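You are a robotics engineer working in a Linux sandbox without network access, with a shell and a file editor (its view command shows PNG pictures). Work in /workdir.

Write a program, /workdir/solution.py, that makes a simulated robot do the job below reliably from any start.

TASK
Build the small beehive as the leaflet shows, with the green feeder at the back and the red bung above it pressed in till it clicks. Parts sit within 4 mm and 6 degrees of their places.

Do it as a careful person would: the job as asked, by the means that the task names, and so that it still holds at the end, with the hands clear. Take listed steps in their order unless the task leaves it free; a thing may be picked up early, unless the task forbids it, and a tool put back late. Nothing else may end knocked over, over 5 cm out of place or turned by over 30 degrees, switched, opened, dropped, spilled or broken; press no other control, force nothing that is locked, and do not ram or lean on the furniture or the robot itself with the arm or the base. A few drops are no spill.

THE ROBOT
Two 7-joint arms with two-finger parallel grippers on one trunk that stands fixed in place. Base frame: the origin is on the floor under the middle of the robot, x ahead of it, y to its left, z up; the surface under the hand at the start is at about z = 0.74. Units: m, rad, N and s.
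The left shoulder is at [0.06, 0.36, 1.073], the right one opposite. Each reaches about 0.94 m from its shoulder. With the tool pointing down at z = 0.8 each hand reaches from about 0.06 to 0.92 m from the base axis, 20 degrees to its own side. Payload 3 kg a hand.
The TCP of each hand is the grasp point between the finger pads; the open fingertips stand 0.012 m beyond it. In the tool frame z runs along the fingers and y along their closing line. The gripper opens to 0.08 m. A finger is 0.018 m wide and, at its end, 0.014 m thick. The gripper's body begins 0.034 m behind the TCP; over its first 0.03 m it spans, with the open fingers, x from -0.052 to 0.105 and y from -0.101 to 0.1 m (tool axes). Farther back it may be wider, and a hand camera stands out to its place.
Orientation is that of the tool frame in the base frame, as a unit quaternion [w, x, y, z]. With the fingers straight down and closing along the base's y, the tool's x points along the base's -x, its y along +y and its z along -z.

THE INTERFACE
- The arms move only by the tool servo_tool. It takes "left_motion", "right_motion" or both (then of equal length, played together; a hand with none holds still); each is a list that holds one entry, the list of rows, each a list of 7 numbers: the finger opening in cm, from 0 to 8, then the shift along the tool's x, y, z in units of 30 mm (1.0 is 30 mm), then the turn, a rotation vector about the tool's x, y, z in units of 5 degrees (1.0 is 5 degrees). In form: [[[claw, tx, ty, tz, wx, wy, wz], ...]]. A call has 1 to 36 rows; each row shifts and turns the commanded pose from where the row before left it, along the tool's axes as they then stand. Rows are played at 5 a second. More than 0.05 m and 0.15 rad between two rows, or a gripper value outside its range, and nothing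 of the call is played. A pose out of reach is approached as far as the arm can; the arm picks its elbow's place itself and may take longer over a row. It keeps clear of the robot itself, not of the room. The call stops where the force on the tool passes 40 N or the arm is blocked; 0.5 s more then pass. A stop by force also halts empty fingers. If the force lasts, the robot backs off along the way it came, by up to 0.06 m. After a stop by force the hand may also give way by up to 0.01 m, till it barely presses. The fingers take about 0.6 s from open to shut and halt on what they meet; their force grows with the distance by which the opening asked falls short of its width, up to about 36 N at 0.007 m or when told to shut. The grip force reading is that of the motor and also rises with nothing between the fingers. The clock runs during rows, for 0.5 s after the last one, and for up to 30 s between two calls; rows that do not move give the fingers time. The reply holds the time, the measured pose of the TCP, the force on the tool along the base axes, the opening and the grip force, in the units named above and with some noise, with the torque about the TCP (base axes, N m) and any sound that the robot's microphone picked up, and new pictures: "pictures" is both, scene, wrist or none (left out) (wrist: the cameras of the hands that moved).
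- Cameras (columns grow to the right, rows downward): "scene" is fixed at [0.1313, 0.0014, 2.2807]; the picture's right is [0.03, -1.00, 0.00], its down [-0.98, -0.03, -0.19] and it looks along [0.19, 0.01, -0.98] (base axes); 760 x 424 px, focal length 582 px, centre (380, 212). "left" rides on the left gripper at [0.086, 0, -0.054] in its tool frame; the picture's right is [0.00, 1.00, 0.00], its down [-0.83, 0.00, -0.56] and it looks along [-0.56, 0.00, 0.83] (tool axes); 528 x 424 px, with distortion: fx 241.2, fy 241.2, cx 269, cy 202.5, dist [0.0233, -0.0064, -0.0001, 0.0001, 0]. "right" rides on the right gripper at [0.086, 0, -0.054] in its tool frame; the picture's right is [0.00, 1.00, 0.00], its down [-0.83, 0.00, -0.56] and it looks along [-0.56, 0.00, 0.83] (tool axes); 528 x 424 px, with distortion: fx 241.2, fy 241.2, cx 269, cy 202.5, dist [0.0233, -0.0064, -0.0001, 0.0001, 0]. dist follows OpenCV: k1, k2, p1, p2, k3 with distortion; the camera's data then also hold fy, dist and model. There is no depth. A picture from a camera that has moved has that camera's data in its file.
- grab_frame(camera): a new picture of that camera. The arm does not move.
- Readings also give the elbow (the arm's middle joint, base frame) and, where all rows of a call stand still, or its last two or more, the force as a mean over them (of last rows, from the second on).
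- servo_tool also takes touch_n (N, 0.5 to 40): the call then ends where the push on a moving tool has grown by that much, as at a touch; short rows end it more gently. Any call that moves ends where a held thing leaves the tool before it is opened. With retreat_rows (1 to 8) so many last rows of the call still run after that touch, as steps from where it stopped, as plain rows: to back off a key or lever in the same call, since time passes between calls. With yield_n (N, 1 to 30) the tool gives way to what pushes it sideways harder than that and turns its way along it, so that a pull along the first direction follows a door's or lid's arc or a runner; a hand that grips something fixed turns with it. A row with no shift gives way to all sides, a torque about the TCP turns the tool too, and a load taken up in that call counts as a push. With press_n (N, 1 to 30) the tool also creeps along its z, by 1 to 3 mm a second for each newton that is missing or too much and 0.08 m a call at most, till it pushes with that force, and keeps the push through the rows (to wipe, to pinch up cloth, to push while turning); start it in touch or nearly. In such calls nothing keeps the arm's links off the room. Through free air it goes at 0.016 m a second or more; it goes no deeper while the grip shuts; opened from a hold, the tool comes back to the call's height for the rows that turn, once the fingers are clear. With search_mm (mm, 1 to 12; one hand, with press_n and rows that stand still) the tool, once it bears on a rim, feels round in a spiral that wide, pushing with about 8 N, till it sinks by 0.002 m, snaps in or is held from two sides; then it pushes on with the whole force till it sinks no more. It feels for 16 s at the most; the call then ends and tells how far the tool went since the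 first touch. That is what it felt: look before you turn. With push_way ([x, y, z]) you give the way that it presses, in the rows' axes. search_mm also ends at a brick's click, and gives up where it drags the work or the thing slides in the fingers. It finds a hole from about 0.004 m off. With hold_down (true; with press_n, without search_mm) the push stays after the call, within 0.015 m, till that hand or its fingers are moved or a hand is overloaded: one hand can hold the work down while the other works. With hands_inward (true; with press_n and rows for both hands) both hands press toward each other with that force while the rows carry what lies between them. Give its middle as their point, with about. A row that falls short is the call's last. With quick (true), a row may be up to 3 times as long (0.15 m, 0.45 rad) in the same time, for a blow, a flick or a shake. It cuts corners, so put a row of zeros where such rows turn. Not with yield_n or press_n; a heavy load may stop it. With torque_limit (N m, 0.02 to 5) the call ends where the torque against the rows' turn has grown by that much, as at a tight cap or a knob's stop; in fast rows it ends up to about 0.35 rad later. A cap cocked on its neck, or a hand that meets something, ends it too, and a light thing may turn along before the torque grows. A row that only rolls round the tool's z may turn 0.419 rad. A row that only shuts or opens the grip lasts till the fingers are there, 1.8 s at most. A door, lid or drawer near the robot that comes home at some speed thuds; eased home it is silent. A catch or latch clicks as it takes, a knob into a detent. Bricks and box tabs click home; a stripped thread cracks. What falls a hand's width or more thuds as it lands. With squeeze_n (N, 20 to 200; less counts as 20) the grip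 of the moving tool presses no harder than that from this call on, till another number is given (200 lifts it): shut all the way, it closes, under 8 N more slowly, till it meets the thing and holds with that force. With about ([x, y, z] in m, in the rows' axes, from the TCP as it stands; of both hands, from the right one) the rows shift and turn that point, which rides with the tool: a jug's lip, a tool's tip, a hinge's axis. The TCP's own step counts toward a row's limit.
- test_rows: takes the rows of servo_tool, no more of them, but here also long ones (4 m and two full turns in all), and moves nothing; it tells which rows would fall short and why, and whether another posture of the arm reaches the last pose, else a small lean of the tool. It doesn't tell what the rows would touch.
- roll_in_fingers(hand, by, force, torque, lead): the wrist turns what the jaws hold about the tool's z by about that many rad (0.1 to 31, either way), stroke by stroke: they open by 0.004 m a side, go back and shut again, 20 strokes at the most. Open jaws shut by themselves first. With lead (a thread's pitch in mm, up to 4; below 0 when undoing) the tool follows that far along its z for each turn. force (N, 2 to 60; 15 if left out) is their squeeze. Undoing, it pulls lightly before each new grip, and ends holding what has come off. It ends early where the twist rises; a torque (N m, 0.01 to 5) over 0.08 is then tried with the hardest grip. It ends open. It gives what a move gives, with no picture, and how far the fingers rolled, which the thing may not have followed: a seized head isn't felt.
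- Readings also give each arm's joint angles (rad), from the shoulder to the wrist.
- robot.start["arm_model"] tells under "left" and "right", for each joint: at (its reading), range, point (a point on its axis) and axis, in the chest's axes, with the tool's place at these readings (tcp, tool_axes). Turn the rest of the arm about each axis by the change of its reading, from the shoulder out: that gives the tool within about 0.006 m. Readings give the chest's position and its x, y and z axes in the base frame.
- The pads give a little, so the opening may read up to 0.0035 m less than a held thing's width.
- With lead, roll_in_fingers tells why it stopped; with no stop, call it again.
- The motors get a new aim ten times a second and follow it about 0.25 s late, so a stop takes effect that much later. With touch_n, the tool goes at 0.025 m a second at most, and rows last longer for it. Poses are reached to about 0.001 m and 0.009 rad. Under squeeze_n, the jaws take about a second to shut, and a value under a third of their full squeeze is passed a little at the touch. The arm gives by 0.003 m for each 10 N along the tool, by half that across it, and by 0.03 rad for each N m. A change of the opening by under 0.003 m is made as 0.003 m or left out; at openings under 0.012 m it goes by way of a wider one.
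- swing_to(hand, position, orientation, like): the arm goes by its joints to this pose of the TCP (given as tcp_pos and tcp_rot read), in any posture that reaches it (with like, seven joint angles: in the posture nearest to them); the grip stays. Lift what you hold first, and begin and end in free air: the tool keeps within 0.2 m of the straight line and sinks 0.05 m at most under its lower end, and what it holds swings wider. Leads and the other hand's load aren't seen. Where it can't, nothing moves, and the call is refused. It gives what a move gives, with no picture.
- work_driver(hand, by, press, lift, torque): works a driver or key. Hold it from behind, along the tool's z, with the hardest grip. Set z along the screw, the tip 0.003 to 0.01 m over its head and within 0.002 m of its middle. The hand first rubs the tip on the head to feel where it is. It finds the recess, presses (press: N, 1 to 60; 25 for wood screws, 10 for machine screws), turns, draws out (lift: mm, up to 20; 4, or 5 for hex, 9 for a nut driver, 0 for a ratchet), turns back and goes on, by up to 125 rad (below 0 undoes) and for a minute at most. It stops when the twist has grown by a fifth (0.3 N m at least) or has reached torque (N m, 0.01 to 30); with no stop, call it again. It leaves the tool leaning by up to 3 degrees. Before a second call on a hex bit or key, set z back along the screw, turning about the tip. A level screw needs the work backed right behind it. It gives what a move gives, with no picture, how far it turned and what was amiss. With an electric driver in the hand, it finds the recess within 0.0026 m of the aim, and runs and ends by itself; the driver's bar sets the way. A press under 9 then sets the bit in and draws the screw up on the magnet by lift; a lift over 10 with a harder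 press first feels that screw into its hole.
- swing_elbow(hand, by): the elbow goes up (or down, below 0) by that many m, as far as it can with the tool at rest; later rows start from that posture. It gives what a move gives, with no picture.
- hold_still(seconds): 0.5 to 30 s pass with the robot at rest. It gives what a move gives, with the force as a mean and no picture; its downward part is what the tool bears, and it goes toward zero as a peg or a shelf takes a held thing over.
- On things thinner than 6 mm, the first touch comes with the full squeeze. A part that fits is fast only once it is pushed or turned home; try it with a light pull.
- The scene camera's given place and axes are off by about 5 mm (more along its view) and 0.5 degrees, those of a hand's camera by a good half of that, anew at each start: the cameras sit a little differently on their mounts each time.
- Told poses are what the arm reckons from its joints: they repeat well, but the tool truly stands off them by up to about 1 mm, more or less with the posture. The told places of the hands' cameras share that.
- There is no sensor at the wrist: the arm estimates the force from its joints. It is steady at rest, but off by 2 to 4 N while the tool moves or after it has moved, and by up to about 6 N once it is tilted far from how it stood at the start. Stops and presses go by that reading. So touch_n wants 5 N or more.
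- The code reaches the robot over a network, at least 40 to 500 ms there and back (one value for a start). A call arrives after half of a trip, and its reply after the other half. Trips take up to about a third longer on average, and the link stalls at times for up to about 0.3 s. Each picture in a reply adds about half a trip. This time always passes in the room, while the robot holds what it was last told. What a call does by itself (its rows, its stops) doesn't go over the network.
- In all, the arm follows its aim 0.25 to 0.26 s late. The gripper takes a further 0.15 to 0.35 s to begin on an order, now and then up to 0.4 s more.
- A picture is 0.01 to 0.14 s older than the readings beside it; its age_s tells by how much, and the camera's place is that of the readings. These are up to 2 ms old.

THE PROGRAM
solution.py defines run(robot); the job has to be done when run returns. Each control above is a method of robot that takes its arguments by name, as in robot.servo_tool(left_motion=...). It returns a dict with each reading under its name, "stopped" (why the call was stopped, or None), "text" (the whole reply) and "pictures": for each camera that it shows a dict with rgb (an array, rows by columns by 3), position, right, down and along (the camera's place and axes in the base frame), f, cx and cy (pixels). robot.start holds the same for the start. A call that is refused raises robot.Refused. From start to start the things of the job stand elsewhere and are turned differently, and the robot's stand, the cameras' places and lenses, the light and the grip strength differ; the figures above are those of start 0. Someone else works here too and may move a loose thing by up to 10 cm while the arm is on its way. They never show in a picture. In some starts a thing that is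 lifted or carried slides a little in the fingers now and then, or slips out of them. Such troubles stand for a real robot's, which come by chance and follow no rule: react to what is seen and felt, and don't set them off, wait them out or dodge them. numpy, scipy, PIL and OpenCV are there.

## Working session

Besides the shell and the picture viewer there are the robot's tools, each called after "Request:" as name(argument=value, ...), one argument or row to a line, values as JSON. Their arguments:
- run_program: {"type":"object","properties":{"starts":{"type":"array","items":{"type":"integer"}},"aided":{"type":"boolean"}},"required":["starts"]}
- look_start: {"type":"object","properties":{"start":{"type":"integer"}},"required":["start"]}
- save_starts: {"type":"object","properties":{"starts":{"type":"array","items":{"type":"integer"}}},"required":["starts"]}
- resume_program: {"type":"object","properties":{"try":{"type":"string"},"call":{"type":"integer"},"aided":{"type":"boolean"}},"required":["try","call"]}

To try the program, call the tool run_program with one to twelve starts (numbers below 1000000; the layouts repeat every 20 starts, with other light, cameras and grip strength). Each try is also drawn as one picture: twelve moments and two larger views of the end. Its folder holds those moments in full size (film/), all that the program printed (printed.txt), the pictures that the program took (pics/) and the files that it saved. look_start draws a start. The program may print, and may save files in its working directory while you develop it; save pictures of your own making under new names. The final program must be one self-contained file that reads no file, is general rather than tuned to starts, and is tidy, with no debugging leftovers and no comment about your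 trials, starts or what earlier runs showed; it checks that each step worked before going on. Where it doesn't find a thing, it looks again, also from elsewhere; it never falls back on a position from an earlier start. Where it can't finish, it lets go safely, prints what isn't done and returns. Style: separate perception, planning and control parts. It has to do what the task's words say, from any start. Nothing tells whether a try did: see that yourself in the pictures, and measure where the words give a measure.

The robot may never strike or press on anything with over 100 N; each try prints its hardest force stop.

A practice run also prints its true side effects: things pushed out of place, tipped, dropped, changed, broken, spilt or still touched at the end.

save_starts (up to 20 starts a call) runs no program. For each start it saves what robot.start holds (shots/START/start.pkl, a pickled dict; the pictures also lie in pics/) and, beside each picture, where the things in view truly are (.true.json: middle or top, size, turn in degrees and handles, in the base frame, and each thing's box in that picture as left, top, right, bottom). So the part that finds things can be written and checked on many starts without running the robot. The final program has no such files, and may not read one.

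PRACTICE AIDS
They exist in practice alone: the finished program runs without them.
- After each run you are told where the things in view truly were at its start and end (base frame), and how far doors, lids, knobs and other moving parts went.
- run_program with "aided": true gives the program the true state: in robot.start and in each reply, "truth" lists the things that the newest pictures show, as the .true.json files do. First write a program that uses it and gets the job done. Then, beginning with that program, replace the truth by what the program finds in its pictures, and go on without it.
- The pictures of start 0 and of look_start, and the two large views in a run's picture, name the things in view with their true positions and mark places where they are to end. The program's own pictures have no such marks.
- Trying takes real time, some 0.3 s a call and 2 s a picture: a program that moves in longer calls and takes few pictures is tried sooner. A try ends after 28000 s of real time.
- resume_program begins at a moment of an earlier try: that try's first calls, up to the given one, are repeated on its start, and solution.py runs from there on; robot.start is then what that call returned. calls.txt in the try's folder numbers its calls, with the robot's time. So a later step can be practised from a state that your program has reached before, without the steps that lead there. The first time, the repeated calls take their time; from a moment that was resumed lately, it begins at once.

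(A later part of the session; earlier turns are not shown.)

```bash
cd /workdir; sed -n 1,400p dev/src/c_perception.py
```

```text
# ==========================================================================================
# Perception
# ==========================================================================================

# Red, green and blue of an upward face of each material, the table's being 1.
COLOURS = {"table": (1.00, 1.00, 1.00), "white": (0.95, 0.95, 0.95), "hole": (0.60, 0.53, 0.43),
           "blue": (0.57, 0.76, 0.98), "pine": (1.15, 1.01, 0.82), "brown": (0.75, 0.52, 0.36),
           "red": (1.12, 0.57, 0.43), "crimson": (0.95, 0.44, 0.45), "green": (0.32, 0.58, 0.40),
           "slate": (0.38, 0.47, 0.45), "yellow": (1.25, 1.08, 0.33), "wax": (1.00, 0.75, 0.25),
           "cork": (1.10, 0.92, 0.72), "trough": (0.06, 0.11, 0.075), "dark": (0.10, 0.10, 0.08),
           "robot": (np.nan,) * 3}
# Mixes of red, green and blue in which hue counts for more than brightness, as shadows come and go.
OPPONENT = np.array([[1, -1, 0], [0, -0.7, 0.7], [0.17, 0.17, 0.17]], np.float32)


def tint(colours):
    """Hue and its strength, whatever the brightness."""
    return colours[..., :2] / np.maximum(colours[..., 2:], 0.02)


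class Camera:
    """What is learnt about a hand's camera: how it sits on its mount, how it sees the table."""

    def __init__(self):
        self.mount = np.eye(4)
        self.white = None

    def balance(self, views):
        """Takes the table's colour to be the commonest bright hue in pictures of the table."""
        pixels = np.vstack([view.raw[:260:4, 100:430:4].reshape(-1, 3) for view in views])
        pixels = pixels[pixels[:, 1] > max(np.median(pixels[:, 1]), 1)]
        hues = pixels[:, ::2] / pixels[:, 1:2]
        counts, *bins = np.histogram2d(*hues.T, bins=40, range=[(0.9, 1.3), (0.7, 1.1)])
        commonest = np.unravel_index(cv2.GaussianBlur(counts, (0, 0), 1.5).argmax(), counts.shape)
        hue = [edges[index] + 0.005 for edges, index in zip(bins, commonest)]
        self.white = np.median(pixels[norm(hues - hue, axis=1) < 0.04], axis=0)

    def colours(self, materials, upward):
        """The colours to expect of faces whose normals have this upward part (NaN on the robot)."""
        plain = np.array([COLOURS[material] for material in materials]).reshape(-1, 3)
        shade = 0.55 + 0.45 * np.clip(upward, 0, 1)
        return np.minimum(plain * shade[:, None], 253 / self.white) @ OPPONENT.T


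class View:
    """One picture, freed of distortion, with the camera's pose and the hands at that moment."""

    def __init__(self, picture, camera, hands):
        """The first of the hands is the one that carries the camera."""
        self.camera, self.hands = camera, hands
        self.told = shift(*1000 * np.array(picture["position"]))
        axes = np.array([picture["right"], picture["down"], picture["along"]]).T
        self.told[:3, :3] = Rotation.from_matrix(axes).as_matrix()
        self.pose = self.told @ camera.mount
        self.lens = np.array([[picture["f"], 0, picture["cx"]],
                              [0, picture.get("fy", picture["f"]), picture["cy"]], [0, 0, 1]])
        self.size = picture["rgb"].shape[1::-1]
        maps = cv2.initUndistortRectifyMap(self.lens, np.array(picture.get("dist", [0.0] * 5)),
                                           None, self.lens, self.size, cv2.CV_32FC1)
        smooth = cv2.GaussianBlur(picture["rgb"].astype(np.float32), (0, 0), 0.7)
        self.raw = cv2.remap(smooth, *maps, cv2.INTER_CUBIC, borderMode=cv2.BORDER_REPLICATE)
        self._likeness = {}

    def project(self, points):
        """The pixels and depths of points."""
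        seen = apply(inv(self.pose), points) @ self.lens.T
        return seen[:, :2] / np.maximum(seen[:, 2:], 1e-3), seen[:, 2]

    def cast(self, things, pixels):
        rays = np.c_[pixels, np.ones(len(pixels))] @ inv(self.lens).T @ self.pose[:3, :3].T
        return cast([*self.hands, *things], self.pose[:3, 3], rays)

    @cached_property
    def opponent(self):
        return (self.raw / self.camera.white).astype(np.float32) @ OPPONENT.T

    @cached_property
    def unhidden(self):
        """1 where no hand is in the way."""
        columns, rows = np.meshgrid(*(np.arange(1.5, side, 4) for side in self.size))
        free = np.isinf(self.cast([], np.c_[columns.ravel(), rows.ravel()])[0])
        return cv2.resize(free.reshape(rows.shape).astype(np.float32), self.size)

    def likeness(self, material):
        """How much each pixel looks like an upward face of the material, from 0 to 1."""
        if material not in self._likeness:
            wanted = self.camera.colours([material], [1.0])[0]
            hue, strength = self.opponent[..., :2], norm(wanted[:2])
            misfit = (np.log(np.maximum(self.opponent[..., 2] / wanted[2], 0.01)) / 0.35) ** 2
            if material == "table":
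                misfit += (norm(hue, axis=2) / 0.025) ** 2
            else:
                along = hue @ wanted[:2] / strength
                across = hue @ (wanted[1], -wanted[0]) / strength
                misfit += ((np.log(np.maximum(along / strength, 0.01)) / 0.4) ** 2
                           + (across / (0.012 + 0.12 * strength)) ** 2)
            self._likeness[material] = (np.exp(-misfit / 2) * self.unhidden).astype(np.float32)
        return self._likeness[material]


def top_templates(group, cell):
    """The group from above about its first thing's middle, as {(material, height): kernel}.

    A kernel is positive on the material and negative in a band round it.
    """
    middle, fine = group[0].middle, 3
    half = int(max(norm(t.middle - middle) + t.shape.radius for t in group) / cell) + 4
    side = 2 * half + 1
    steps = (np.arange(side * fine) - (side * fine - 1) / 2) * cell / fine
    xs, ys = np.meshgrid(steps, steps)
    height, material = from_above(group, xs.ravel() + middle[0], ys.ravel() + middle[1])
    height = np.maximum(height, 0).reshape(xs.shape).astype(np.float32)
    material = material.reshape(xs.shape)

    def grown(image, by):
        return cv2.dilate(image, cv2.getStructuringElement(
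            cv2.MORPH_ELLIPSE, (2 * int(by * fine / cell) + 1,) * 2))

    in_the_open = height > grown(height, 16) - 40
    names = [name for name in set(material[in_the_open]) - {"table", "hole", "trough", "dark"}
             if np.sum(in_the_open & (material == name)) * (cell / fine) ** 2 > 200]
    kernels = {}
    for name in names:
        inside = in_the_open & (material == name)
        spread = grown(height * inside, 9)
        band = (spread > 0) & (material != name)
        weights = (inside / inside.sum() - band / band.sum()) * fine ** 2 / len(names)
        levels = 6 * np.round(np.where(inside, height, spread) / 6)
        for level in np.unique(levels[inside]):
            kernels[name, level] = cv2.resize((weights * (levels == level)).astype(np.float32),
                                              (side, side), interpolation=cv2.INTER_AREA)
    return kernels


def layer(views, images, corner, cell, size):
    """A level map from the corner on: the mean of what the views' images hold for each place."""
    total, weight = 0.0, 0.3
    grid = shift(*corner) @ np.diag([cell, cell, 1.0, 1.0])
    for view, image in zip(views, images):
        to_picture = view.lens @ (inv(view.pose) @ grid)[:3, [0, 1, 3]]
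        ahead = np.add.outer(np.arange(size[1]) * to_picture[2, 1],
                             np.arange(size[0]) * to_picture[2, 0]) + to_picture[2, 2] > 0
        value, unhidden = (
            ahead * cv2.warpPerspective(each, to_picture, size,
                                        flags=cv2.INTER_LINEAR | cv2.WARP_INVERSE_MAP)
            for each in (image, view.unhidden))
        total, weight = total + value, weight + unhidden
    return (total / weight).astype(np.float32)


def search(group, views, area, count=3, cell=3.0):
    """The likeliest slides and turns of the group, with its middle in (x0, y0, x1, y1).

    Returns (score, motion) pairs, the best first.
    """
    kernels = top_templates(group, cell)
    side = len(next(iter(kernels.values())))
    corner = np.array(area[:2]) - side // 2 * cell
    size = tuple(int(extent / cell) + side for extent in np.subtract(area[2:], area[:2]))
    layers = {(material, level): layer(views, [view.likeness(material) for view in views],
                                       (*corner, level), cell, size) for material, level in kernels}
    period = group[0].shape.period if slant(group[0].pose) < 10 else 360
    angles = np.arange(0, max(period, 1), min(15, np.degrees(5 / (side * cell / 2))))
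    best, best_angle = -np.inf, 0.0
    for angle in angles:
        turning = cv2.getRotationMatrix2D((side // 2, side // 2), -angle, 1.0)
        score = sum(cv2.matchTemplate(layers[key], cv2.warpAffine(kernel, turning, (side, side)),
                                      cv2.TM_CCORR) for key, kernel in kernels.items())
        best_angle = np.where(score > best, angle, best_angle)
        best = np.maximum(score, best)
    found = []
    for _ in range(count):
        row, column = np.unravel_index(best.argmax(), best.shape)
        place = shift(area[0] + column * cell, area[1] + row * cell)
        found.append((best[row, column],
                      place @ turn(z=best_angle[row, column]) @ shift(*-group[0].middle[:2])))
        cv2.circle(best, (int(column), int(row)), int(20 / cell), -1.0, -1)
    return found


class Unexplained:
    """Where views show a shape's colours though the scene has no such colours there."""

    STEP = 2

    def __init__(self, shape, views, scene):
        self.shape, self.views = shape, views
        self.points, self.normals, materials = (each[:300] for each in shape.skin)
        self.materials, self.kinds = np.unique(materials, return_inverse=True)
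        self.depths, self.gains = zip(*(self._weigh(view, scene) for view in views))

    def _weigh(self, view, scene):
        """The scene's depth, and how much better each material explains a pixel than the scene."""
        seen = tint(view.opponent[::self.STEP, ::self.STEP])
        pixels = self.STEP * np.indices(seen.shape[:2])[::-1].reshape(2, -1).T
        depth, expected, _ = (each.reshape(seen.shape[:2]) for each in view.cast(scene, pixels))
        misfits = {}
        for material in {*expected.ravel(), *self.materials}:
            wanted = tint(view.camera.colours([material], [0.7]))[0]
            tolerance = 0.1 + norm(wanted) / 4
            misfits[material] = np.minimum(norm(seen - wanted, axis=2) / tolerance, 2)
        as_it_is = sum(np.where(expected == name, misfit, 0) for name, misfit in misfits.items())
        gains = np.nan_to_num([as_it_is + 0.25 - 1.5 * misfits[name] for name in self.materials])
        gains[:, [0, -1]] = gains[:, :, [0, -1]] = 0
        return depth, gains.astype(np.float32)

    def spots(self, area, table, on_table, count=2, cell=6.0):
        """Places above the area (x0, y0, x1, y1) where all views agree on the boldest colour.

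        High places count only over usable table, which leaves out the pictures on the leaflet.
        """
        boldness = norm(tint(self.views[0].camera.colours(self.materials, [0.7])), axis=1)
        boldest = np.argmax(boldness * np.bincount(self.kinds))
        images = [cv2.resize(np.maximum(gains[boldest], -0.5), view.size)
                  for view, gains in zip(self.views, self.gains)]
        size = tuple(int(extent / cell) + 1 for extent in np.subtract(area[2:], area[:2]))
        heights = table + np.arange(cell, 210, cell)
        votes = np.array([layer(self.views, images, (*area[:2], z), cell, size) for z in heights])
        votes = gaussian_filter(np.maximum(votes, 0) ** 3, self.shape.radius / cell / 3)
        places = np.array([*area[:2], heights[0]]) + cell * np.indices(votes.shape)[::-1].T
        votes = votes.T * (on_table(places) | (places[..., 2] < table + 30))
        for _ in range(count):
            spot = places[np.unravel_index(votes.argmax(), votes.shape)]
            votes[norm(places - spot, axis=3) < self.shape.radius] = 0
            yield spot

    def explained(self, turns, middles):
        """How much the shape would explain at each of these turns and places of its middle."""
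        total, points = 0.0, self.points - self.shape.middle
        for view, depths, gains in zip(self.views, self.depths, self.gains):
            to_eye = np.einsum("pij,pi->pj", turns, view.pose[:3, 3] - middles)
            to_picture = view.lens @ view.pose[:3, :3].T @ turns
            seen = (points - to_eye[:, None]) @ to_picture.transpose(0, 2, 1)
            depth = np.maximum(seen[..., 2], 20)
            column, row = (
                np.clip(seen[..., axis] / depth / self.STEP + 0.5, 0, side - 1).astype(int)
                for axis, side in enumerate(depths.shape[::-1]))
            facing = np.maximum(to_eye @ self.normals.T - np.sum(points * self.normals, axis=1), 0)
            total += np.sum(gains[self.kinds, row, column] * facing / depth
                            * (depth < depths[row, column] + 4), axis=1)
        return total

    def poses(self, spot, table, count=24):
        """Poses near the spot, turned any way, in which the shape explains most; the best first."""
        chance, radius = np.random.default_rng(0), self.shape.radius
        corners = self.shape.corners - self.shape.middle

        def best_of(turns, middles, rivals):
            middles[:, 2] = np.maximum(middles[:, 2], table - (turns[:, 2] @ corners.T).min(axis=1))
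            scores = self.explained(turns, middles).reshape(-1, rivals)
            best = scores.argmax(axis=1) + rivals * np.arange(len(scores))
            return turns[best], middles[best], scores.max(axis=1)

        turns = Rotation.from_quat(chance.normal(size=(300 * count, 4))).as_matrix()
        middles = spot + chance.normal(0, radius / 5, (len(turns), 3))
        turns, middles, _ = best_of(turns, middles, 300)
        for spread in np.geomspace(0.3, 0.02, 40):
            steps = chance.normal(0, spread, (count, 40, 6))
            steps[:, 0] = 0
            steps = steps.reshape(-1, 6)
            turns, middles, scores = best_of(
                Rotation.from_rotvec(steps[:, 3:]).as_matrix() @ np.repeat(turns, 40, axis=0),
                np.repeat(middles, 40, axis=0) + steps[:, :3] * radius / 2, 40)
        poses = np.array([shift(*middle) for middle in middles])
        poses[:, :3, :3] = turns
        return [pose @ shift(*-self.shape.middle) for pose in poses[np.argsort(-scores)]]


# Points on a thing's edges (in its own frame) that a view should show. For each: the axis that
# the edge runs along, the direction across it in the picture, the steps in colour and in tint that
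# way, whether it is near the camera, and how much wider to search for that.
Outline = namedtuple("Outline", "view thing points axis across step tint_step near zoom")


def outline(view, thing, scene):
    points, ways = thing.shape.edge_points
    pixels, depth = view.project(apply(thing.pose, points))
    along = view.project(apply(thing.pose, points + ways))[0] - pixels
    length = norm(along, axis=1)
    thinned = np.arange(len(points)) * 0.618 % 1 < length / 2
    keep = np.flatnonzero((depth > 20) & thinned & (length * depth > 0.25 * view.lens[0, 0])
                          & np.all((pixels > 9) & (pixels < np.subtract(view.size, 10)), axis=1))
    keep = keep[view.cast(scene, pixels[keep])[0] > depth[keep] - 0.7]
    across = along[keep, ::-1] * (-1, 1) / length[keep, None]
    beside = pixels[keep] + across * np.array([-1.6, -0.05, 0.05, 1.6])[:, None, None]
    far, material, upward = view.cast(scene, beside.reshape(-1, 2))
    material[(material == "robot") & (far > np.tile(depth[keep], 4) + 20)] = "white"
    colours = view.camera.colours(material, upward).reshape(4, -1, 3)
    far = np.minimum(far, 1e4)
    far, material, upward = (each.reshape(4, -1) for each in (far, material, upward))
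    step, wide_step = colours[2] - colours[1], colours[3] - colours[0]
    contrast = norm(step, axis=1)
    relief = (abs(far[2] - far[1]) > 2) | (abs(upward[2] - upward[1]) > 0.2)
    near = depth[keep] < 170
    use = np.where(near, (relief | (contrast > 0.09)) & np.isfinite(contrast)
                   & (material[0] == material[1]) & (material[2] == material[3]),
                   (contrast > 0.09) & (norm(wide_step - step, axis=1) < 0.4 * contrast))
    return Outline(view, thing, *(each[use] for each in (
        points[keep], np.abs(ways[keep]).argmax(axis=1), across, step,
        tint(colours[2]) - tint(colours[1]), near, np.clip(150 / depth[keep], 1, 3))))


def pad_outline(view):
    """The plain edges of the rubber pads on the camera's own hand, opened wide."""
    ends = np.array([[(8.8, 43, 9.1), (8.8, 47.8, 9.1)], [(-8.8, 43.5, -5.9), (-8.8, 47, -5.9)],
                     [(8.8, 49.3, 7), (8.8, 49.3, -4)]])
    ends = np.vstack([ends, ends * (1, -1, 1)])
    points = np.linspace(ends[:, 0], ends[:, 1], 6, axis=1).reshape(-1, 3)
    hand, count = view.hands[0], len(points)
    first, last = (view.project(apply(hand.pose, ends[:, end]))[0] for end in (0, 1))
    across = (last - first)[:, ::-1] * (-1, 1) / norm(last - first, axis=1, keepdims=True)
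    return Outline(view, hand, points, np.zeros(count, int), np.repeat(across, 6, axis=0),
                   np.zeros((count, 3)), np.zeros((count, 2)), np.ones(count, bool), np.ones(count))


def find_edges(line, reach):
    """For each point of the outline, the pixel of the matching edge within reach (or NaN).

    From afar an edge must show the expected step in colour. Close up, the hand's shadow
    decides which side is the brighter, so there only the tint must not step the wrong way.
    """
    pixels, _ = line.view.project(apply(line.thing.pose, line.points))
    offsets = np.arange(-reach - 1, reach + 1.1, 0.5)
    across = line.across * line.zoom[:, None]
    profile = 0.0
    for aside in (-1.2, 0, 1.2):
        at = (pixels + aside * across[:, ::-1] * (1, -1))[:, None]
        at = (at + across[:, None] * offsets[:, None]).astype(np.float32)
        profile = profile + cv2.remap(line.view.opponent, at, None, cv2.INTER_CUBIC,
                                      borderMode=cv2.BORDER_REPLICATE) / 3
    slope, near = profile[:, 2:] - profile[:, :-2], line.near[:, None]
    size = np.where(near, 0.15, norm(line.step, axis=1, keepdims=True))
    rise = np.where(near, norm(slope, axis=2), np.einsum("ijk,ik->ij", slope, line.step) / size)
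    before, here, after = rise[:, :-2], rise[:, 1:-1], rise[:, 2:]
    tinted = np.einsum("ijk,ik->ij", tint(profile[:, 4:]) - tint(profile[:, :-4]), line.tint_step)
    agreement = np.where(near, tinted >= 0.1 * np.sum(line.tint_step ** 2, axis=1)[:, None] - 1e-3,
                         here / (norm(slope[:, 1:-1], axis=2) + 1e-9))
    peak = (here >= before) & (here > after) & (here > 0.006 + 0.045 * size) & (agreement > 0.5)
    offsets = offsets[2:-2]
    merit = (peak * np.sqrt(np.clip(here / size, 0, 0.3)) * agreement ** 2
             * np.exp(-(offsets / reach) ** 2))
    chosen = np.arange(len(pixels)), merit.argmax(axis=1)
    bend = np.minimum(before[chosen] - 2 * here[chosen] + after[chosen], -1e-9)
    distance = offsets[chosen[1]] + 0.25 * (before[chosen] - after[chosen]) / bend
    return pixels + across * np.where(merit[chosen] > 0, distance, np.nan)[:, None]


class Freedom:
    """Things or views that may move together, about their frames, by about so much."""

    def __init__(self, movers, frames, leeway):
        self.frames = dict(zip(movers, frames))
        self.leeway = np.array(leeway, float)
        self.used = np.zeros(6)

    def move(self, step):
        self.used += step
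        for mover, frame in self.frames.items():
            mover.pose = frame @ motion(step) @ inv(frame) @ mover.pose


def together(group, leeway, frame=None):
    return Freedom(group, [group[0].pose if frame is None else frame] * len(group), leeway)


def each_alike(views, mm, degrees):
    return Freedom(views, [view.pose for view in views], [mm] * 3 + [degrees] * 3)


def edge_equations(line, edges, freedoms):
    """How far the outline lies off the edges found, and how that changes with the freedoms."""
    view, seen = line.view, ~np.isnan(edges[:, 0])
    points = apply(line.thing.pose, line.points[seen])
    across = line.across[seen] / line.zoom[seen, None]
    pixels, depth = view.project(points)
    gradient = np.c_[across, -np.sum(across * pixels, axis=1)] @ view.lens / depth[:, None]
    gradient = gradient @ view.pose[:3, :3].T
    slopes = np.zeros((len(points), len(freedoms), 6))
    for index, freedom in enumerate(freedoms):
        for mover, sign in ((line.thing, 1), (view, -1)):
            if mover in freedom.frames:
                frame = freedom.frames[mover]
                local = gradient @ frame[:3, :3]
                slopes[:, index] += sign * np.c_[
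                    local, np.radians(np.cross(apply(inv(frame), points), local))]
    return np.sum(across * (pixels - edges[seen]), axis=1), slopes.reshape(-1, 6 * len(freedoms))


def outlines(things, views, scene):
    lines = (outline(view, thing, scene) for view, thing in product(views, things))
    return [line for line in lines if len(line.points)]


def align(lines, freedoms, reach):
    """Uses the freedoms to lay the outlines on the edges within reach of them."""
    stiffness = np.concatenate([freedom.leeway for freedom in freedoms]) ** -2
    for _ in range(2):
        edges = [find_edges(line, reach) for line in lines]
```

```bash
cd /workdir; sed -n 400,760p dev/src/c_perception.py
```

```text
        edges = [find_edges(line, reach) for line in lines]
        for tolerance in (reach / 2, reach / 3, reach / 5):
            matrix = np.diag(stiffness)
            pull = stiffness * np.concatenate([freedom.used for freedom in freedoms])
            for line, found in zip(lines, edges):
                miss, slopes = edge_equations(line, found, freedoms)
                weighted = slopes.T / (1 + (miss / tolerance) ** 2) / (1 + (reach / 8) ** 2)
                matrix += weighted @ slopes
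                pull += weighted @ miss
            for freedom, step in zip(freedoms, np.linalg.solve(matrix, -pull).reshape(-1, 6)):
                freedom.move(step)


def fit(scene, views, freedoms, reaches=(8, 4, 2.5)):
    """Aligns all things of the scene that have a freedom, from coarse to fine."""
    things = [thing for thing in scene if any(thing in freedom.frames for freedom in freedoms)]
    for reach in reaches:
        align(outlines(things, views, scene), freedoms, reach)


def support(lines, graded=False):
    """The share of the outlines that the pictures show where they should be.

    Short edges count for more than their length, so that a slide along the long ones shows.
    If graded, an edge counts the less the further off it lies.
    """
    shown, expected = 0.0, 1.5
    for line in lines:
        pixels, _ = line.view.project(apply(line.thing.pose, line.points))
        miss = norm(find_edges(line, 3) - pixels, axis=1) / line.zoom
        weights = np.bincount(line.axis)[line.axis] ** -0.5
        shown += (weights * (1 - graded * miss ** 2))[miss < 1].sum()
        expected += weights.sum()
    return shown / expected


def colour_match(thing, views, scene):
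    """The share of the thing's surface in sight that the pictures show in its proper colour."""
    points, normals, materials = (each[:500] for each in thing.shape.skin)
    points, normals = apply(thing.pose, points), normals @ thing.pose[:3, :3].T
    matching, in_sight = 0.0, 1e-9
    for view in views:
        pixels, depth = view.project(points)
        area = np.sum(normals * (view.pose[:3, 3] - points), axis=1) / depth ** 3
        keep = (area > 0) & (depth > 20) & np.all((pixels > 0) & (pixels < view.size), axis=1)
        keep[keep] = view.cast(scene, pixels[keep])[0] > depth[keep] - 0.7
        columns, rows = pixels[keep].astype(int).T
        wanted = tint(view.camera.colours(materials[keep], normals[keep, 2]))
        misfit = norm(tint(view.opponent[rows, columns]) - wanted, axis=1)
        matching += area[keep] @ (misfit < 0.2 + 0.4 * norm(wanted, axis=1))
        in_sight += area[keep].sum()
    return matching / in_sight


def best_guess(group, guesses, movers, refine, head_start=0.02):
    """Refines the group from each guess (a motion) and leaves the movers as the best one did.

    `refine` returns the support that it reached. The first guess is the expected one: another
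    must beat it by the head start.
    """
    start = best = [mover.pose for mover in movers]
    best_support, to_beat = 0.0, -1.0
    for number, guess in enumerate(guesses):
        for mover, pose in zip(movers, start):
            mover.pose = guess @ pose if mover in group else pose
        shown = refine()
        if shown > to_beat:
            best_support, best = shown, [mover.pose for mover in movers]
            to_beat = shown + (0.01 if number else head_start)
        if to_beat > 0.97:
            break
    for mover, pose in zip(movers, best):
        mover.pose = pose
    return best_support


def about(frame, step):
    """The step, given in the frame's axes, as a motion in the base frame."""
    return frame @ step @ inv(frame)


class World:
    """What is believed about the table and the things on it, and how pictures correct that."""

    AREA = (200.0, -620.0, 1020.0, 760.0)
    CELL = 5.0
    FOUND = 0.5

    def __init__(self):
        self.table = 740.0
        self.usable = None
        self.things = []

    def all_but(self, excepted):
        return [thing for thing in self.things if thing not in excepted]

    def group(self, thing):
        """Everything that slides with the thing, the one that stands on the table first."""
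        root = thing.carrier or thing
        return [root] + [other for other in self.things if other.carrier is root]

    def discover(self, groups, views):
        """Finds the groups anywhere on the table and, with them, how the cameras are mounted.

        Returns the things that the pictures do not bear out.
        """
        for group in groups:
            _, move = search(group, views, self.AREA, count=1)[0]
            for thing in group:
                thing.pose = move @ thing.pose
        self.things = [thing for group in groups for thing in group]
        self.calibrate(views)
        self.trace_table(views)
        return [group[0] for group in groups
                if not self.locate(group[0], views, None, either_way=True)
                and not self.locate(group[0], views, 2000, either_way=True)]

    def calibrate(self, views):
        """Fits the cameras' mounts to the things far off and to the hands' own pads close by."""
        mounts = {view.camera: each_alike([v for v in views if v.camera is view.camera], 3, 0.3)
                  for view in views}
        height = together(self.things, (0.01, 0.01, 1.5, 0.01, 0.01, 0.01), shift(550, 0, 740))
        freedoms = [height, *mounts.values(),
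                    *(together([view, view.hands[0]], [0.6] * 3 + [0.05] * 3) for view in views),
                    *(self.sliding(thing) for thing in self.things if not thing.carrier)]
        fit(self.things, views, freedoms, reaches=(8, 4))
        for reach in (5, 3, 2.5):
            align(outlines(self.things, views, self.things) + [pad_outline(view) for view in views],
                  freedoms, reach)
        self.table += height.used[2]
        for camera, freedom in mounts.items():
            camera.mount = camera.mount @ motion(freedom.used)

    def trace_table(self, views):
        """Maps where things can stand: the bare table, the known things and the gaps between."""
        def within(distance, cells):
            return distance_transform_edt(~cells) * self.CELL < distance

        size = tuple(self._cells(np.array([self.AREA[2:]]))[0])
        likeness = layer(views, [view.likeness("table") for view in views],
                         (*self.AREA[:2], self.table), self.CELL, size)
        patches, _ = label(binary_opening(likeness > 0.35, np.ones((7, 7))))
        taken = self._footprints(self.things, likeness.shape)
        bare = (patches > 0) & np.isin(patches, patches[within(35, taken)])
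        self.usable = ~within(70, ~within(70, bare | taken))

    def _footprints(self, things, shape):
        taken = np.zeros(shape, np.uint8)
        for thing in things:
            corners = self._cells(apply(thing.pose, thing.shape.corners))
            cv2.fillConvexPoly(taken, cv2.convexHull(corners), 1)
        return taken > 0

    def open_places(self, without):
        """Places on the table, those farthest from its edges and from all other things first."""
        free = self.usable & ~self._footprints(self.all_but(without), self.usable.shape)
        room = distance_transform_edt(np.pad(free, 1))[1:-1, 1:-1]
        rows, columns = np.unravel_index(np.argsort(-room, axis=None)[::10], room.shape)
        return self.AREA[:2] + self.CELL * np.c_[columns, rows]

    def _cells(self, points):
        inside = np.clip(points[..., :2], self.AREA[:2], self.AREA[2:])
        return ((inside - self.AREA[:2]) / self.CELL).astype(np.int32)

    def on_table(self, points):
        """Which of the points lie over usable table."""
        cells = self._cells(points)
        return np.pad(self.usable, (0, 1))[cells[..., 1], cells[..., 0]]

    def shove(self, root, pose):
        """Notes that a thing, with all that sits in it, has come to this pose."""
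        move = pose @ inv(root.pose)
        for thing in self.group(root):
            thing.pose = move @ thing.pose

    @contextmanager
    def supposing(self, root, pose):
        """For the while, the thing is taken to have come to this pose."""
        before = root.pose
        self.shove(root, pose)
        try:
            yield
        finally:
            self.shove(root, before)

    def sliding(self, thing):
        """The freedom of the thing's group to slide and turn on the table."""
        group = self.group(thing)
        spin = 10 if group[0].shape.period or slant(group[0].pose) > 10 else 0.01
        return together(group, (20, 20, 0.4, 0.15, 0.15, spin), shift(*group[0].middle))

    def play(self, thing):
        """The freedoms of the thing's group on the table and of its members in their seats."""
        return [self.sliding(thing),
                *(together([rider], (0.5, 0.5, 0.2, 0.2, 0.2, 0.3), shift(*rider.middle))
                  for rider in self.group(thing)[1:])]

    def levelled(self, pose):
        """The pose standing flat on the table."""
        return shift(*pose[:2, 3], self.table) @ turn(z=bearing(pose[:2, 0]))

    def _area(self, thing, radius):
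        return np.clip(np.add.outer([-radius, radius], thing.middle[:2]),
                       self.AREA[:2], self.AREA[2:]).ravel()

    def locate(self, thing, views, radius, either_way=False):
        """Corrects the place of the thing's group, searching that far round; True if it is seen."""
        group = self.group(thing)
        root, before = group[0], [t.pose for t in group]
        guesses = [np.eye(4)]
        if radius:
            found = search(group, views, self._area(root, radius))
            guesses += [move for score, move in found if score > 0.05]
        if root.shape.period == 360 and slant(root.pose) < 10:
            half_turn = about(shift(*root.middle), turn(z=180))
            guesses += [move @ half_turn for move in guesses[0 if either_way else 1:]]
        guesses = self._distinct(root, guesses)
        shown = self._best_fit(group, guesses, views, lambda: self.play(thing))
        if shown < self.FOUND:
            for member, pose in zip(group, before):
                member.pose = pose
        return shown >= self.FOUND

    def support(self, things, views):
        return support(outlines(things, views, self.things))

    def _best_fit(self, group, guesses, views, freedoms, head_start=0.02, credit=lambda: 1.0):
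        def refine():
            fit(self.things, views, freedoms())
            return self.support(group, views) * credit()

        return best_guess(group, guesses, self.things, refine, head_start)

    @staticmethod
    def _distinct(root, guesses):
        """The guesses turned, where the shape allows it, as little as possible; no two alike."""
        kept = []
        for guess in guesses:
            same = [guess @ about(root.pose, symmetry) for symmetry in root.shape.symmetries()]
            guess = max(same, key=lambda move: np.trace(move[:3, :3]))
            steps = [offset(other @ root.pose, guess @ root.pose) for other in kept]
            if all(norm(step[:3]) > 6 or (root.shape.period and norm(step[3:]) > 5)
                   for step in steps):
                kept.append(guess)
        return kept

    def measure_hive(self, floor, views):
        """Fits the hive afresh to close views, each but the first of which may be a little off.

        Returns its support; if that is poor, the hive is left as it was.
        """
        group = self.group(floor)
        before = [thing.pose for thing in group]
        self.shove(floor, self.levelled(floor.pose))
        for part in group[1:]:
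            part.pose = part.home if part.seated else part.pose
        freedoms = [*self.play(floor), *(each_alike([view], 1.2, 0.2) for view in views[1:])]
        fit(self.things, views, freedoms, reaches=(5, 2.5, 2.5))
        shown = self.support(group, views)
        if shown < self.FOUND:
            for thing, pose in zip(group, before):
                thing.pose = pose
        return shown

    def has_moved(self, thing, view):
        """Whether a view from afar shows the thing's group well off its believed place."""
        group = self.group(thing)
        before = [member.pose for member in group]
        shown = self._best_fit(group, [np.eye(4)], [view], lambda: self.play(thing))
        moved = shown < 0.25 or norm(offset(before[0], group[0].pose)) > 6
        for member, pose in zip(group, before):
            member.pose = pose
        return moved

    def measure_grip(self, part, tool, views, slips=(), turns=()):
        """Fits the held part, which may have slid down in the fingers; returns its support.

        It may also lie further along between them by one of the slips, or have one of the turns.
        """
        def refine():
            freedom = together([part], leeway, tool)
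            for reach in (4, 2.5):
                align(lines, [freedom], reach)
            return support(lines, graded=True)

        lengthwise = turn(z=bearing(tool[:2, 1]) - 90)[:3, 0]
        guesses = [*(shift(z=-slide) for slide in (0, 3, 5, 7, 9)),
                   *(shift(*slip * lengthwise) for slip in slips),
                   *(about(tool, turn(y=angle)) for angle in turns)]
        leeway = (0.6, 0.3, 0.5, 0.3, 1.0 if turns else 0.3, 0.3 if part.shape.period else 0.01)
        lines = outlines([part], views, self.things)
        best_guess([part], guesses, [part], refine, head_start=0.1)
        if part.shape.period:
            return support(lines)
        # A round part has too few edges to be judged by them alone.
        return max(support(lines), colour_match(part, views, self.things))

    def belies_grip(self, part, tool, views):
        """Whether the views show that the part is not in the fingers, or further along in them."""
        if sum(len(line.points) for line in outlines([part], views, self.things)) < 10:
            return False  # Something hides it.
        believed = part.pose
        slips = np.r_[-96:-19:4, 20:97:4] if part.shape.period and not part.carrier else ()
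        shown = self.measure_grip(part, tool, views, slips=slips)
        moved, part.pose = norm((part.pose - believed)[:2, 3]), believed
        return shown < 0.4 or moved > 10

    def measure_landed(self, part, views, seats, others=()):
        """Fits a part that should lie in or hang above one of the seats, or else at other poses.

        Returns its support.
        """
        def credit():
            seated = any(norm((seat - part.pose)[:3, 3] * (1, 1, 0.3)) < 12 for seat in seats)
            if not seated and any(map(part.intrudes, self.all_but([part]))):
                return 0.0
            return min(1.0, colour_match(part, views, self.things) / 0.75)

        # Height and tilts; a round part may also stand on its head.
        hang_ups = [(0, 0, 0), (6, 0, 0), (13, 0, 0), (20, 0, 0), (5, 0, 5), (5, 0, -5), (4, 3, 0),
                    (4, -3, 0), (10, 0, 9), (10, 0, -9)] + [(6, 180, 0)] * (not part.shape.period)
        poses = [seat @ about(shift(*part.shape.middle), motion((0, 0, z, x, y, 0)))
                 for seat, (z, x, y) in product(seats, hang_ups)]
        return self._best_fit([part], [pose @ inv(part.pose) for pose in [*poses, *others]], views,
                              lambda: [together([part], [2] * 6, shift(*part.middle))],
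                              head_start=0.1, credit=credit)

    def locate_fallen(self, part, views, radius, seats):
        """Finds a part that may be in one of the seats or lie any way round; True if it is seen."""
        def turned(poses, rotations):
            return [pose @ about(shift(*part.shape.middle), turn(*rotation))
                    for pose, rotation in product(poses, rotations)]

        def colours_at(pose):
            part.pose = pose
            return colour_match(part, views, self.things)

        before, area = part.pose, self._area(part, radius)
        upright = Thing(part.name, part.shape, shift(z=self.table))
        others = [move @ upright.pose for _, move in search([upright], views, area)]
        if part.shape.period == 360:
            others += turned(others, [(0, 0, 180)])
        elif not part.shape.period:
            others += turned(others, [(180, 0, 0)])
        clues = Unexplained(part.shape, views, self.all_but([part]))
        for spot in clues.spots(area, self.table, self.on_table):
            poses = clues.poses(spot, self.table)
            others += poses[:3] + sorted(poses[3:], key=colours_at)[-5:]
        self.measure_landed(part, views, seats, others)
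        rolls = [angle * axis for angle in (8, -8, 45, -45, 90, -90, 180) for axis in np.eye(3)]
        shown = self.measure_landed(part, views, seats, [part.pose, *turned([part.pose], rolls)])
        if shown < 0.45:
            part.pose = before
        elif norm(offset(part.pose, self.levelled(part.pose))) < 4:
            part.pose = self.levelled(part.pose)
        return shown >= 0.45
```

```bash
cd /workdir; sed -i 's/^DROPS=\[\] and \[\[.*\]\]   #/DROPS=[[3,8,9],[9,8,4],[2,9,8],[5,0,9],[6,8,9]]   #/' dev/faults.py; sed -i 's/^SEED=7/SEED=11/' dev/faults.py; head -3 dev/faults.py; cat solution.py
```

```text
# practice only: opens the fingers during a lift or carry, to practise finding and picking up dropped parts
DROPS=[[3,8,9],[9,8,4],[2,9,8],[5,0,9],[6,8,9]]   # indices into Builder.parts
def fault(proxy,k):
exec(compile(open('/workdir/dev/harness.py').read(),'/workdir/dev/harness.py','exec'))
```

Request:
run_program(
  starts=[530,531,532,533,534,535,536,537,538,539],
  aided=true,
)

```text
start 530: the program ran to its end; ended at 1063 s after 491 calls; force stops 0; side effects: none; picture: runs/052_start530/film.png
truly, at the start (base frame, m): hive floor middle [0.536, 0.188, 0.767], turned -94.0 degrees; entrance block middle [0.572, 0.607, 0.748], turned -9.0 degrees; hive body middle [0.709, 0.432, 0.796], turned 22.0 degrees; comb frame middle [0.492, 0.475, 0.793], turned -2.0 degrees; comb frame middle [0.491, 0.442, 0.793], turned -2.0 degrees; comb frame middle [0.489, 0.374, 0.793], turned -2.0 degrees; comb frame middle [0.488, 0.34, 0.793], turned -2.0 degrees; frame feeder middle [0.49, 0.408, 0.793], turned -2.0 degrees; crown board middle [0.404, -0.016, 0.751], turned 5.0 degrees; queen cage middle [0.631, -0.22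, 0.767], turned 46.0 degrees; hive roof middle [0.605, -0.035, 0.782], turned 0.0 degrees; feed bung middle [0.361, -0.193, 0.75], turned 109.0 degrees; cage block middle [0.47, -0.175, 0.755], turned -90.0 degrees; frame stand middle [0.49, 0.408, 0.789], turned -2.0 degrees; leaflet middle [0.88, -0.117, 0.873], turned -83.0 degrees
truly, at the end (base frame, m): hive floor middle [0.536, 0.188, 0.767], turned -94.0 degrees; hive body middle [0.554, 0.186, 0.84], turned 86.0 degrees; hive roof middle [0.555, 0.186, 0.924], turned 86.0 degrees; frame stand middle [0.491, 0.408, 0.789], turned -2.0 degrees
Trouble: the comb frame slipped out of the fingers.
Trouble: the comb frame is not where it was.
Trouble: the bung slipped out of the fingers.
Trouble: the queen cage slipped out of the fingers.
Trouble: could not take the queen cage: the hand met something on its way.
The hive is built.

start 531: the program ran to its end; ended at 1116 s after 467 calls; force stops 0; side effects: none; picture: runs/052_start531/film.png
truly, at the start (base frame, m): hive floor middle [0.48, 0.1, 0.767], turned -97.0 degrees; entrance block middle [0.471, 0.446, 0.748], turned 169.0 degrees; hive body middle [0.623, 0.293, 0.796], turned 94.0 degrees; comb frame middle [0.367, 0.381, 0.793], turned 4.0 degrees; comb frame middle [0.369, 0.347, 0.793], turned 4.0 degrees; comb frame middle [0.374, 0.28, 0.793], turned 4.0 degrees; comb frame middle [0.376, 0.246, 0.793], turned 4.0 degrees; frame feeder middle [0.371, 0.314, 0.793], turned 4.0 degrees; crown board middle [0.353, -0.125, 0.751], turned 4.0 degrees; queen cage middle [0.284, 0.048, 0.767], turned 0.0 degrees; hive roof middle [0.55, -0.151, 0.782], turned -1.0 degrees; feed bung middle [0.358, -0.336,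 0.75], turned 111.0 degrees; leaflet middle [0.79, -0.138, 0.873], turned -80.0 degrees; frame stand middle [0.371, 0.314, 0.789], turned 4.0 degrees; cage block middle [0.42, -0.275, 0.755], turned -90.0 degrees
truly, at the end (base frame, m): hive floor middle [0.48, 0.1, 0.767], turned -97.0 degrees; entrance block middle [0.404, 0.109, 0.776], turned 83.0 degrees; hive body middle [0.498, 0.099, 0.84], turned 83.0 degrees; hive roof middle [0.5, 0.099, 0.924], turned 84.0 degrees; frame stand middle [0.371, 0.314, 0.789], turned 4.0 degrees
Trouble: the body slipped out of the fingers.
Trouble: the feeder slipped out of the fingers.
Trouble: the bung slipped out of the fingers.
Trouble: the queen cage slipped out of the fingers.
The hive is built.

start 532: the program ran to its end; ended at 1024 s after 502 calls; force stops 0; side effects: none; picture: runs/052_start532/film.png
truly, at the start (base frame, m): hive floor middle [0.696, 0.114, 0.767], turned 90.0 degrees; entrance block middle [0.681, 0.533, 0.748], turned -127.0 degrees; hive body middle [0.838, 0.357, 0.796], turned 102.0 degrees; comb frame middle [0.558, 0.385, 0.793], turned 9.0 degrees; comb frame middle [0.563, 0.351, 0.793], turned 9.0 degrees; comb frame middle [0.573, 0.284, 0.793], turned 9.0 degrees; comb frame middle [0.578, 0.25, 0.793], turned 9.0 degrees; frame feeder middle [0.568, 0.317, 0.793], turned 9.0 degrees; crown board middle [0.504, -0.103, 0.751], turned 6.0 degrees; queen cage middle [0.496, -0.358, 0.767], turned 81.0 degrees; hive roof middle [0.697, -0.106, 0.782], turned -3.0 degrees; feed bung middle [0.457, -0.258, 0.75], turned -1.0 degrees; cage block middle [0.57, -0.275, 0.755], turned -90.0 degrees; frame stand middle [0.568, 0.317, 0.789], turned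 9.0 degrees; leaflet middle [0.965, -0.261, 0.873], turned -79.0 degrees
truly, at the end (base frame, m): hive floor middle [0.697, 0.112, 0.767], turned 90.0 degrees; hive body middle [0.678, 0.112, 0.84], turned 90.0 degrees; hive roof middle [0.678, 0.111, 0.924], turned -90.0 degrees
Trouble: the feeder slipped out of the fingers.
Trouble: could not take the bung: the fingers closed to 0 mm.
Trouble: the bung slipped out of the fingers.
Trouble: the queen cage slipped out of the fingers.
Trouble: the roof slipped out of the fingers.
The hive is built.

start 533: the program ran to its end; ended at 989 s after 477 calls; force stops 1, the hardest at 40 N; side effects: none; picture: runs/052_start533/film.png
truly, at the start (base frame, m): hive floor middle [0.644, 0.206, 0.767], turned -90.0 degrees; entrance block middle [0.447, 0.565, 0.748], turned -5.0 degrees; hive body middle [0.723, 0.468, 0.796], turned -150.0 degrees; comb frame middle [0.493, 0.492, 0.793], turned -15.0 degrees; comb frame middle [0.484, 0.459, 0.793], turned -15.0 degrees; comb frame middle [0.465, 0.394, 0.793], turned -15.0 degrees; comb frame middle [0.456, 0.361, 0.793], turned -15.0 degrees; frame feeder middle [0.475, 0.426, 0.793], turned -15.0 degrees; crown board middle [0.465, 0.008, 0.751], turned 8.0 degrees; queen cage middle [0.66, -0.207, 0.767], turned 39.0 degrees; hive roof middle [0.667, -0.02, 0.782], turned 3.0 degrees; feed bung middle [0.437, -0.173, 0.75], turned -104.0 degrees; frame stand middle [0.475, 0.426, 0.789], turned -15.0 degrees; cage block middle [0.52, -0.175, 0.755], turned -90.0 degrees
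truly, at the end (base frame, m): hive floor middle [0.644, 0.206, 0.767], turned -90.0 degrees; hive body middle [0.663, 0.205, 0.84], turned -90.0 degrees; hive roof middle [0.663, 0.205, 0.924], turned 90.0 degrees; frame stand middle [0.474, 0.427, 0.789], turned -15.0 degrees
Trouble: the comb frame slipped out of the fingers.
Trouble: the bung slipped out of the fingers.
Trouble: the queen cage slipped out of the fingers.
The hive is built.

start 534: the program ran to its end; ended at 949 s after 452 calls; force stops 0; side effects: none; picture: runs/052_start534/film.png
truly, at the start (base frame, m): hive floor middle [0.541, 0.19, 0.767], turned -95.0 degrees; entrance block middle [0.737, 0.608, 0.748], turned 16.0 degrees; hive body middle [0.637, 0.41, 0.796], turned 5.0 degrees; comb frame middle [0.454, 0.463, 0.793], turned 0.0 degrees; comb frame middle [0.454, 0.429, 0.793], turned 0.0 degrees; comb frame middle [0.455, 0.361, 0.793], turned 0.0 degrees; comb frame middle [0.455, 0.327, 0.793], turned 0.0 degrees; frame feeder middle [0.455, 0.395, 0.793], turned 0.0 degrees; crown board middle [0.472, -0.015, 0.751], turned 0.0 degrees; queen cage middle [0.554, -0.188, 0.767], turned -8.0 degrees; hive roof middle [0.716, -0.117, 0.782], turned -2.0 degrees; feed bung middle [0.456, -0.198, 0.75], turned 166.0 degrees; frame stand middle [0.455, 0.395, 0.789], turned 0.0 degrees; cage block middle [0.55, -0.226, 0.755], turned -75.0 degrees
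truly, at the end (base frame, m): hive floor middle [0.541, 0.19, 0.767], turned -95.0 degrees; entrance block middle [0.465, 0.197, 0.776], turned -95.0 degrees; hive body middle [0.558, 0.189, 0.84], turned 85.0 degrees; hive roof middle [0.558, 0.19, 0.924], turned 85.0 degrees; frame stand middle [0.455, 0.395, 0.789], turned 0.0 degrees
Trouble: the comb frame slipped out of the fingers.
Trouble: the bung slipped out of the fingers.
Trouble: the queen cage slipped out of the fingers.
The hive is built.

start 535: the program ran to its end; ended at 1003 s after 471 calls; force stops 0; side effects: none; picture: runs/052_start535/film.png
truly, at the start (base frame, m): hive floor middle [0.63, 0.005, 0.767], turned 82.0 degrees; entrance block middle [0.536, 0.379, 0.748], turned 8.0 degrees; hive body middle [0.665, 0.22, 0.796], turned 0.0 degrees; comb frame middle [0.455, 0.292, 0.793], turned 6.0 degrees; comb frame middle [0.459, 0.258, 0.793], turned 6.0 degrees; comb frame middle [0.466, 0.191, 0.793], turned 6.0 degrees; comb frame middle [0.47, 0.157, 0.793], turned 6.0 degrees; frame feeder middle [0.462, 0.225, 0.793], turned 6.0 degrees; crown board middle [0.464, -0.223, 0.751], turned -2.0 degrees; queen cage middle [0.459, 0.039, 0.767], turned 141.0 degrees; hive roof middle [0.654, -0.264, 0.782], turned 3.0 degrees; feed bung middle [0.45, -0.424, 0.75], turned -128.0 degrees; frame stand middle [0.462, 0.225, 0.789], turned 6.0 degrees
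truly, at the end (base frame, m): hive floor middle [0.631, 0.005, 0.767], turned 82.0 degrees; hive body middle [0.613, 0.007, 0.84], turned 82.0 degrees; hive roof middle [0.613, 0.007, 0.924], turned -97.0 degrees; cage block middle [0.52, -0.375, 0.755], turned -90.0 degrees
Trouble: the comb frame slipped out of the fingers.
Trouble: the bung slipped out of the fingers.
Trouble: the queen cage slipped out of the fingers.
Trouble: the queen cage is not where it was.
The hive is built.

start 536: the program ran to its end; ended at 1431 s after 613 calls; force stops 1, the hardest at 40 N; side effects: mh cage on the floor; mh bung on the floor; picture: runs/052_start536/film.png
truly, at the start (base frame, m): hive floor middle [0.649, 0.029, 0.767], turned -90.0 degrees; entrance block middle [0.575, 0.454, 0.748], turned 178.0 degrees; hive body middle [0.8, 0.286, 0.796], turned 100.0 degrees; comb frame middle [0.562, 0.286, 0.793], turned -4.0 degrees; comb frame middle [0.559, 0.252, 0.793], turned -4.0 degrees; comb frame middle [0.554, 0.185, 0.793], turned -4.0 degrees; comb frame middle [0.552, 0.151, 0.793], turned -4.0 degrees; frame feeder middle [0.557, 0.218, 0.793], turned -4.0 degrees; crown board middle [0.498, -0.188, 0.751], turned 3.0 degrees; queen cage middle [0.501, -0.324, 0.767], turned 37.0 degrees; hive roof middle [0.744, -0.233, 0.782], turned 177.0 degrees; feed bung middle [0.499, -0.396, 0.75], turned -97.0 degrees; frame stand middle [0.557, 0.218, 0.789], turned -4.0 degrees; cage block middle [0.57, -0.325, 0.755], turned -90.0 degrees; leaflet middle [0.972, -0.286, 0.873], turned -95.0 degrees
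truly, at the end (base frame, m): hive floor middle [0.649, 0.029, 0.767], turned -90.0 degrees; entrance block middle [0.572, 0.029, 0.776], turned 90.0 degrees; hive body middle [0.666, 0.028, 0.84], turned 90.0 degrees; comb frame middle [0.667, 0.028, 0.844], turned -90.0 degrees; frame feeder middle [0.734, 0.028, 0.844], turned -90.0 degrees; crown board middle [0.665, 0.028, 0.9], turned -90.0 degrees; queen cage middle [0.308, -0.146, 0.01], turned -177.0 degrees; hive roof middle [0.744, -0.233, 0.782], turned 177.0 degrees; feed bung middle [0.438, -0.69, 0.013], turned 150.0 degrees
Trouble: the comb frame slipped out of the fingers.
Trouble: the bung slipped out of the fingers.
Trouble: the bung is not where it was.
Trouble: the bung is nowhere to be seen.
Trouble: the bung is nowhere to be seen.
Trouble: the bung is not where it was.
Trouble: the bung is nowhere to be seen.
Trouble: the bung is nowhere to be seen.
Trouble: the bung is nowhere to be seen.
Trouble: the bung is nowhere to be seen.
Trouble: the bung is nowhere to be seen.
Stopped: gave up on the bung. Not done: bung, queen cage, roof.

start 537: the program ran to its end; ended at 955 s after 480 calls; force stops 0; side effects: none; picture: runs/052_start537/film.png
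truly, at the start (base frame, m): hive floor middle [0.647, 0.136, 0.767], turned 90.0 degrees; entrance block middle [0.487, 0.547, 0.748], turned -171.0 degrees; hive body middle [0.812, 0.361, 0.796], turned 95.0 degrees; comb frame middle [0.504, 0.417, 0.793], turned 11.0 degrees; comb frame middle [0.511, 0.384, 0.793], turned 11.0 degrees; comb frame middle [0.523, 0.317, 0.793], turned 11.0 degrees; comb frame middle [0.53, 0.284, 0.793], turned 11.0 degrees; frame feeder middle [0.517, 0.35, 0.793], turned 11.0 degrees; crown board middle [0.473, -0.059, 0.751], turned -4.0 degrees; queen cage middle [0.581, -0.345, 0.767], turned 12.0 degrees; hive roof middle [0.683, -0.172, 0.782], turned 169.0 degrees; feed bung middle [0.433, -0.243, 0.75], turned -93.0 degrees; frame stand middle [0.517, 0.35, 0.789], turned 11.0 degrees; cage block middle [0.52, -0.225, 0.755], turned -90.0 degrees
truly, at the end (base frame, m): hive floor middle [0.647, 0.136, 0.767], turned 90.0 degrees; hive body middle [0.629, 0.136, 0.84], turned 90.0 degrees; hive roof middle [0.629, 0.136, 0.924], turned -90.0 degrees; frame stand middle [0.517, 0.351, 0.789], turned 11.0 degrees
Trouble: the comb frame slipped out of the fingers.
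Trouble: could not take the crown board: the fingers closed to 0 mm.
Trouble: the bung slipped out of the fingers.
Trouble: the bung does not sit in its place.
Trouble: the queen cage slipped out of the fingers.
The hive is built.

start 538: the program ran to its end; ended at 965 s after 484 calls; force stops 0; side effects: none; picture: runs/052_start538/film.png
truly, at the start (base frame, m): hive floor middle [0.683, 0.057, 0.767], turned 91.0 degrees; entrance block middle [0.533, 0.491, 0.748], turned 134.0 degrees; hive body middle [0.761, 0.313, 0.796], turned -177.0 degrees; comb frame middle [0.517, 0.346, 0.793], turned 7.0 degrees; comb frame middle [0.522, 0.312, 0.793], turned 7.0 degrees; comb frame middle [0.53, 0.245, 0.793], turned 7.0 degrees; comb frame middle [0.535, 0.211, 0.793], turned 7.0 degrees; frame feeder middle [0.526, 0.279, 0.793], turned 7.0 degrees; crown board middle [0.551, -0.177, 0.751], turned 0.0 degrees; queen cage middle [0.64, -0.431, 0.767], turned 4.0 degrees; hive roof middle [0.756, -0.309, 0.782], turned 92.0 degrees; feed bung middle [0.498, -0.362, 0.75], turned -94.0 degrees; frame stand middle [0.526, 0.279, 0.789], turned 7.0 degrees; cage block middle [0.57, -0.325, 0.755], turned -90.0 degrees
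truly, at the end (base frame, m): hive floor middle [0.683, 0.057, 0.767], turned 91.0 degrees; hive body middle [0.665, 0.056, 0.84], turned -89.0 degrees; hive roof middle [0.666, 0.057, 0.924], turned 91.0 degrees
Trouble: the feeder slipped out of the fingers.
Trouble: the bung slipped out of the fingers.
Trouble: the queen cage slipped out of the fingers.
The hive is built.

start 539: the program ran to its end; ended at 837 s after 439 calls; force stops 0; side effects: none; picture: runs/052_start539/film.png
truly, at the start (base frame, m): hive floor middle [0.587, 0.083, 0.767], turned -89.0 degrees; entrance block middle [0.71, 0.486, 0.748], turned -43.0 degrees; hive body middle [0.711, 0.309, 0.796], turned -6.0 degrees; comb frame middle [0.477, 0.386, 0.793], turned -5.0 degrees; comb frame middle [0.474, 0.352, 0.793], turned -5.0 degrees; comb frame middle [0.468, 0.285, 0.793], turned -5.0 degrees; comb frame middle [0.465, 0.251, 0.793], turned -5.0 degrees; frame feeder middle [0.471, 0.319, 0.793], turned -5.0 degrees; crown board middle [0.464, -0.122, 0.751], turned -10.0 degrees; queen cage middle [0.397, -0.329, 0.767], turned -88.0 degrees; hive roof middle [0.675, -0.172, 0.782], turned 2.0 degrees; feed bung middle [0.53, -0.379, 0.75], turned -178.0 degrees; frame stand middle [0.471, 0.319, 0.789], turned -5.0 degrees; cage block middle [0.52, -0.275, 0.755], turned -90.0 degrees; leaflet middle [0.903, -0.201, 0.873], turned -85.0 degrees
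truly, at the end (base frame, m): hive floor middle [0.587, 0.083, 0.767], turned -89.0 degrees; hive body middle [0.604, 0.083, 0.84], turned 91.0 degrees; hive roof middle [0.605, 0.083, 0.924], turned -89.0 degrees; frame stand middle [0.471, 0.318, 0.789], turned -5.0 degrees
Trouble: the comb frame slipped out of the fingers.
Trouble: the bung slipped out of the fingers.
Trouble: the queen cage slipped out of the fingers.
The hive is built.
```

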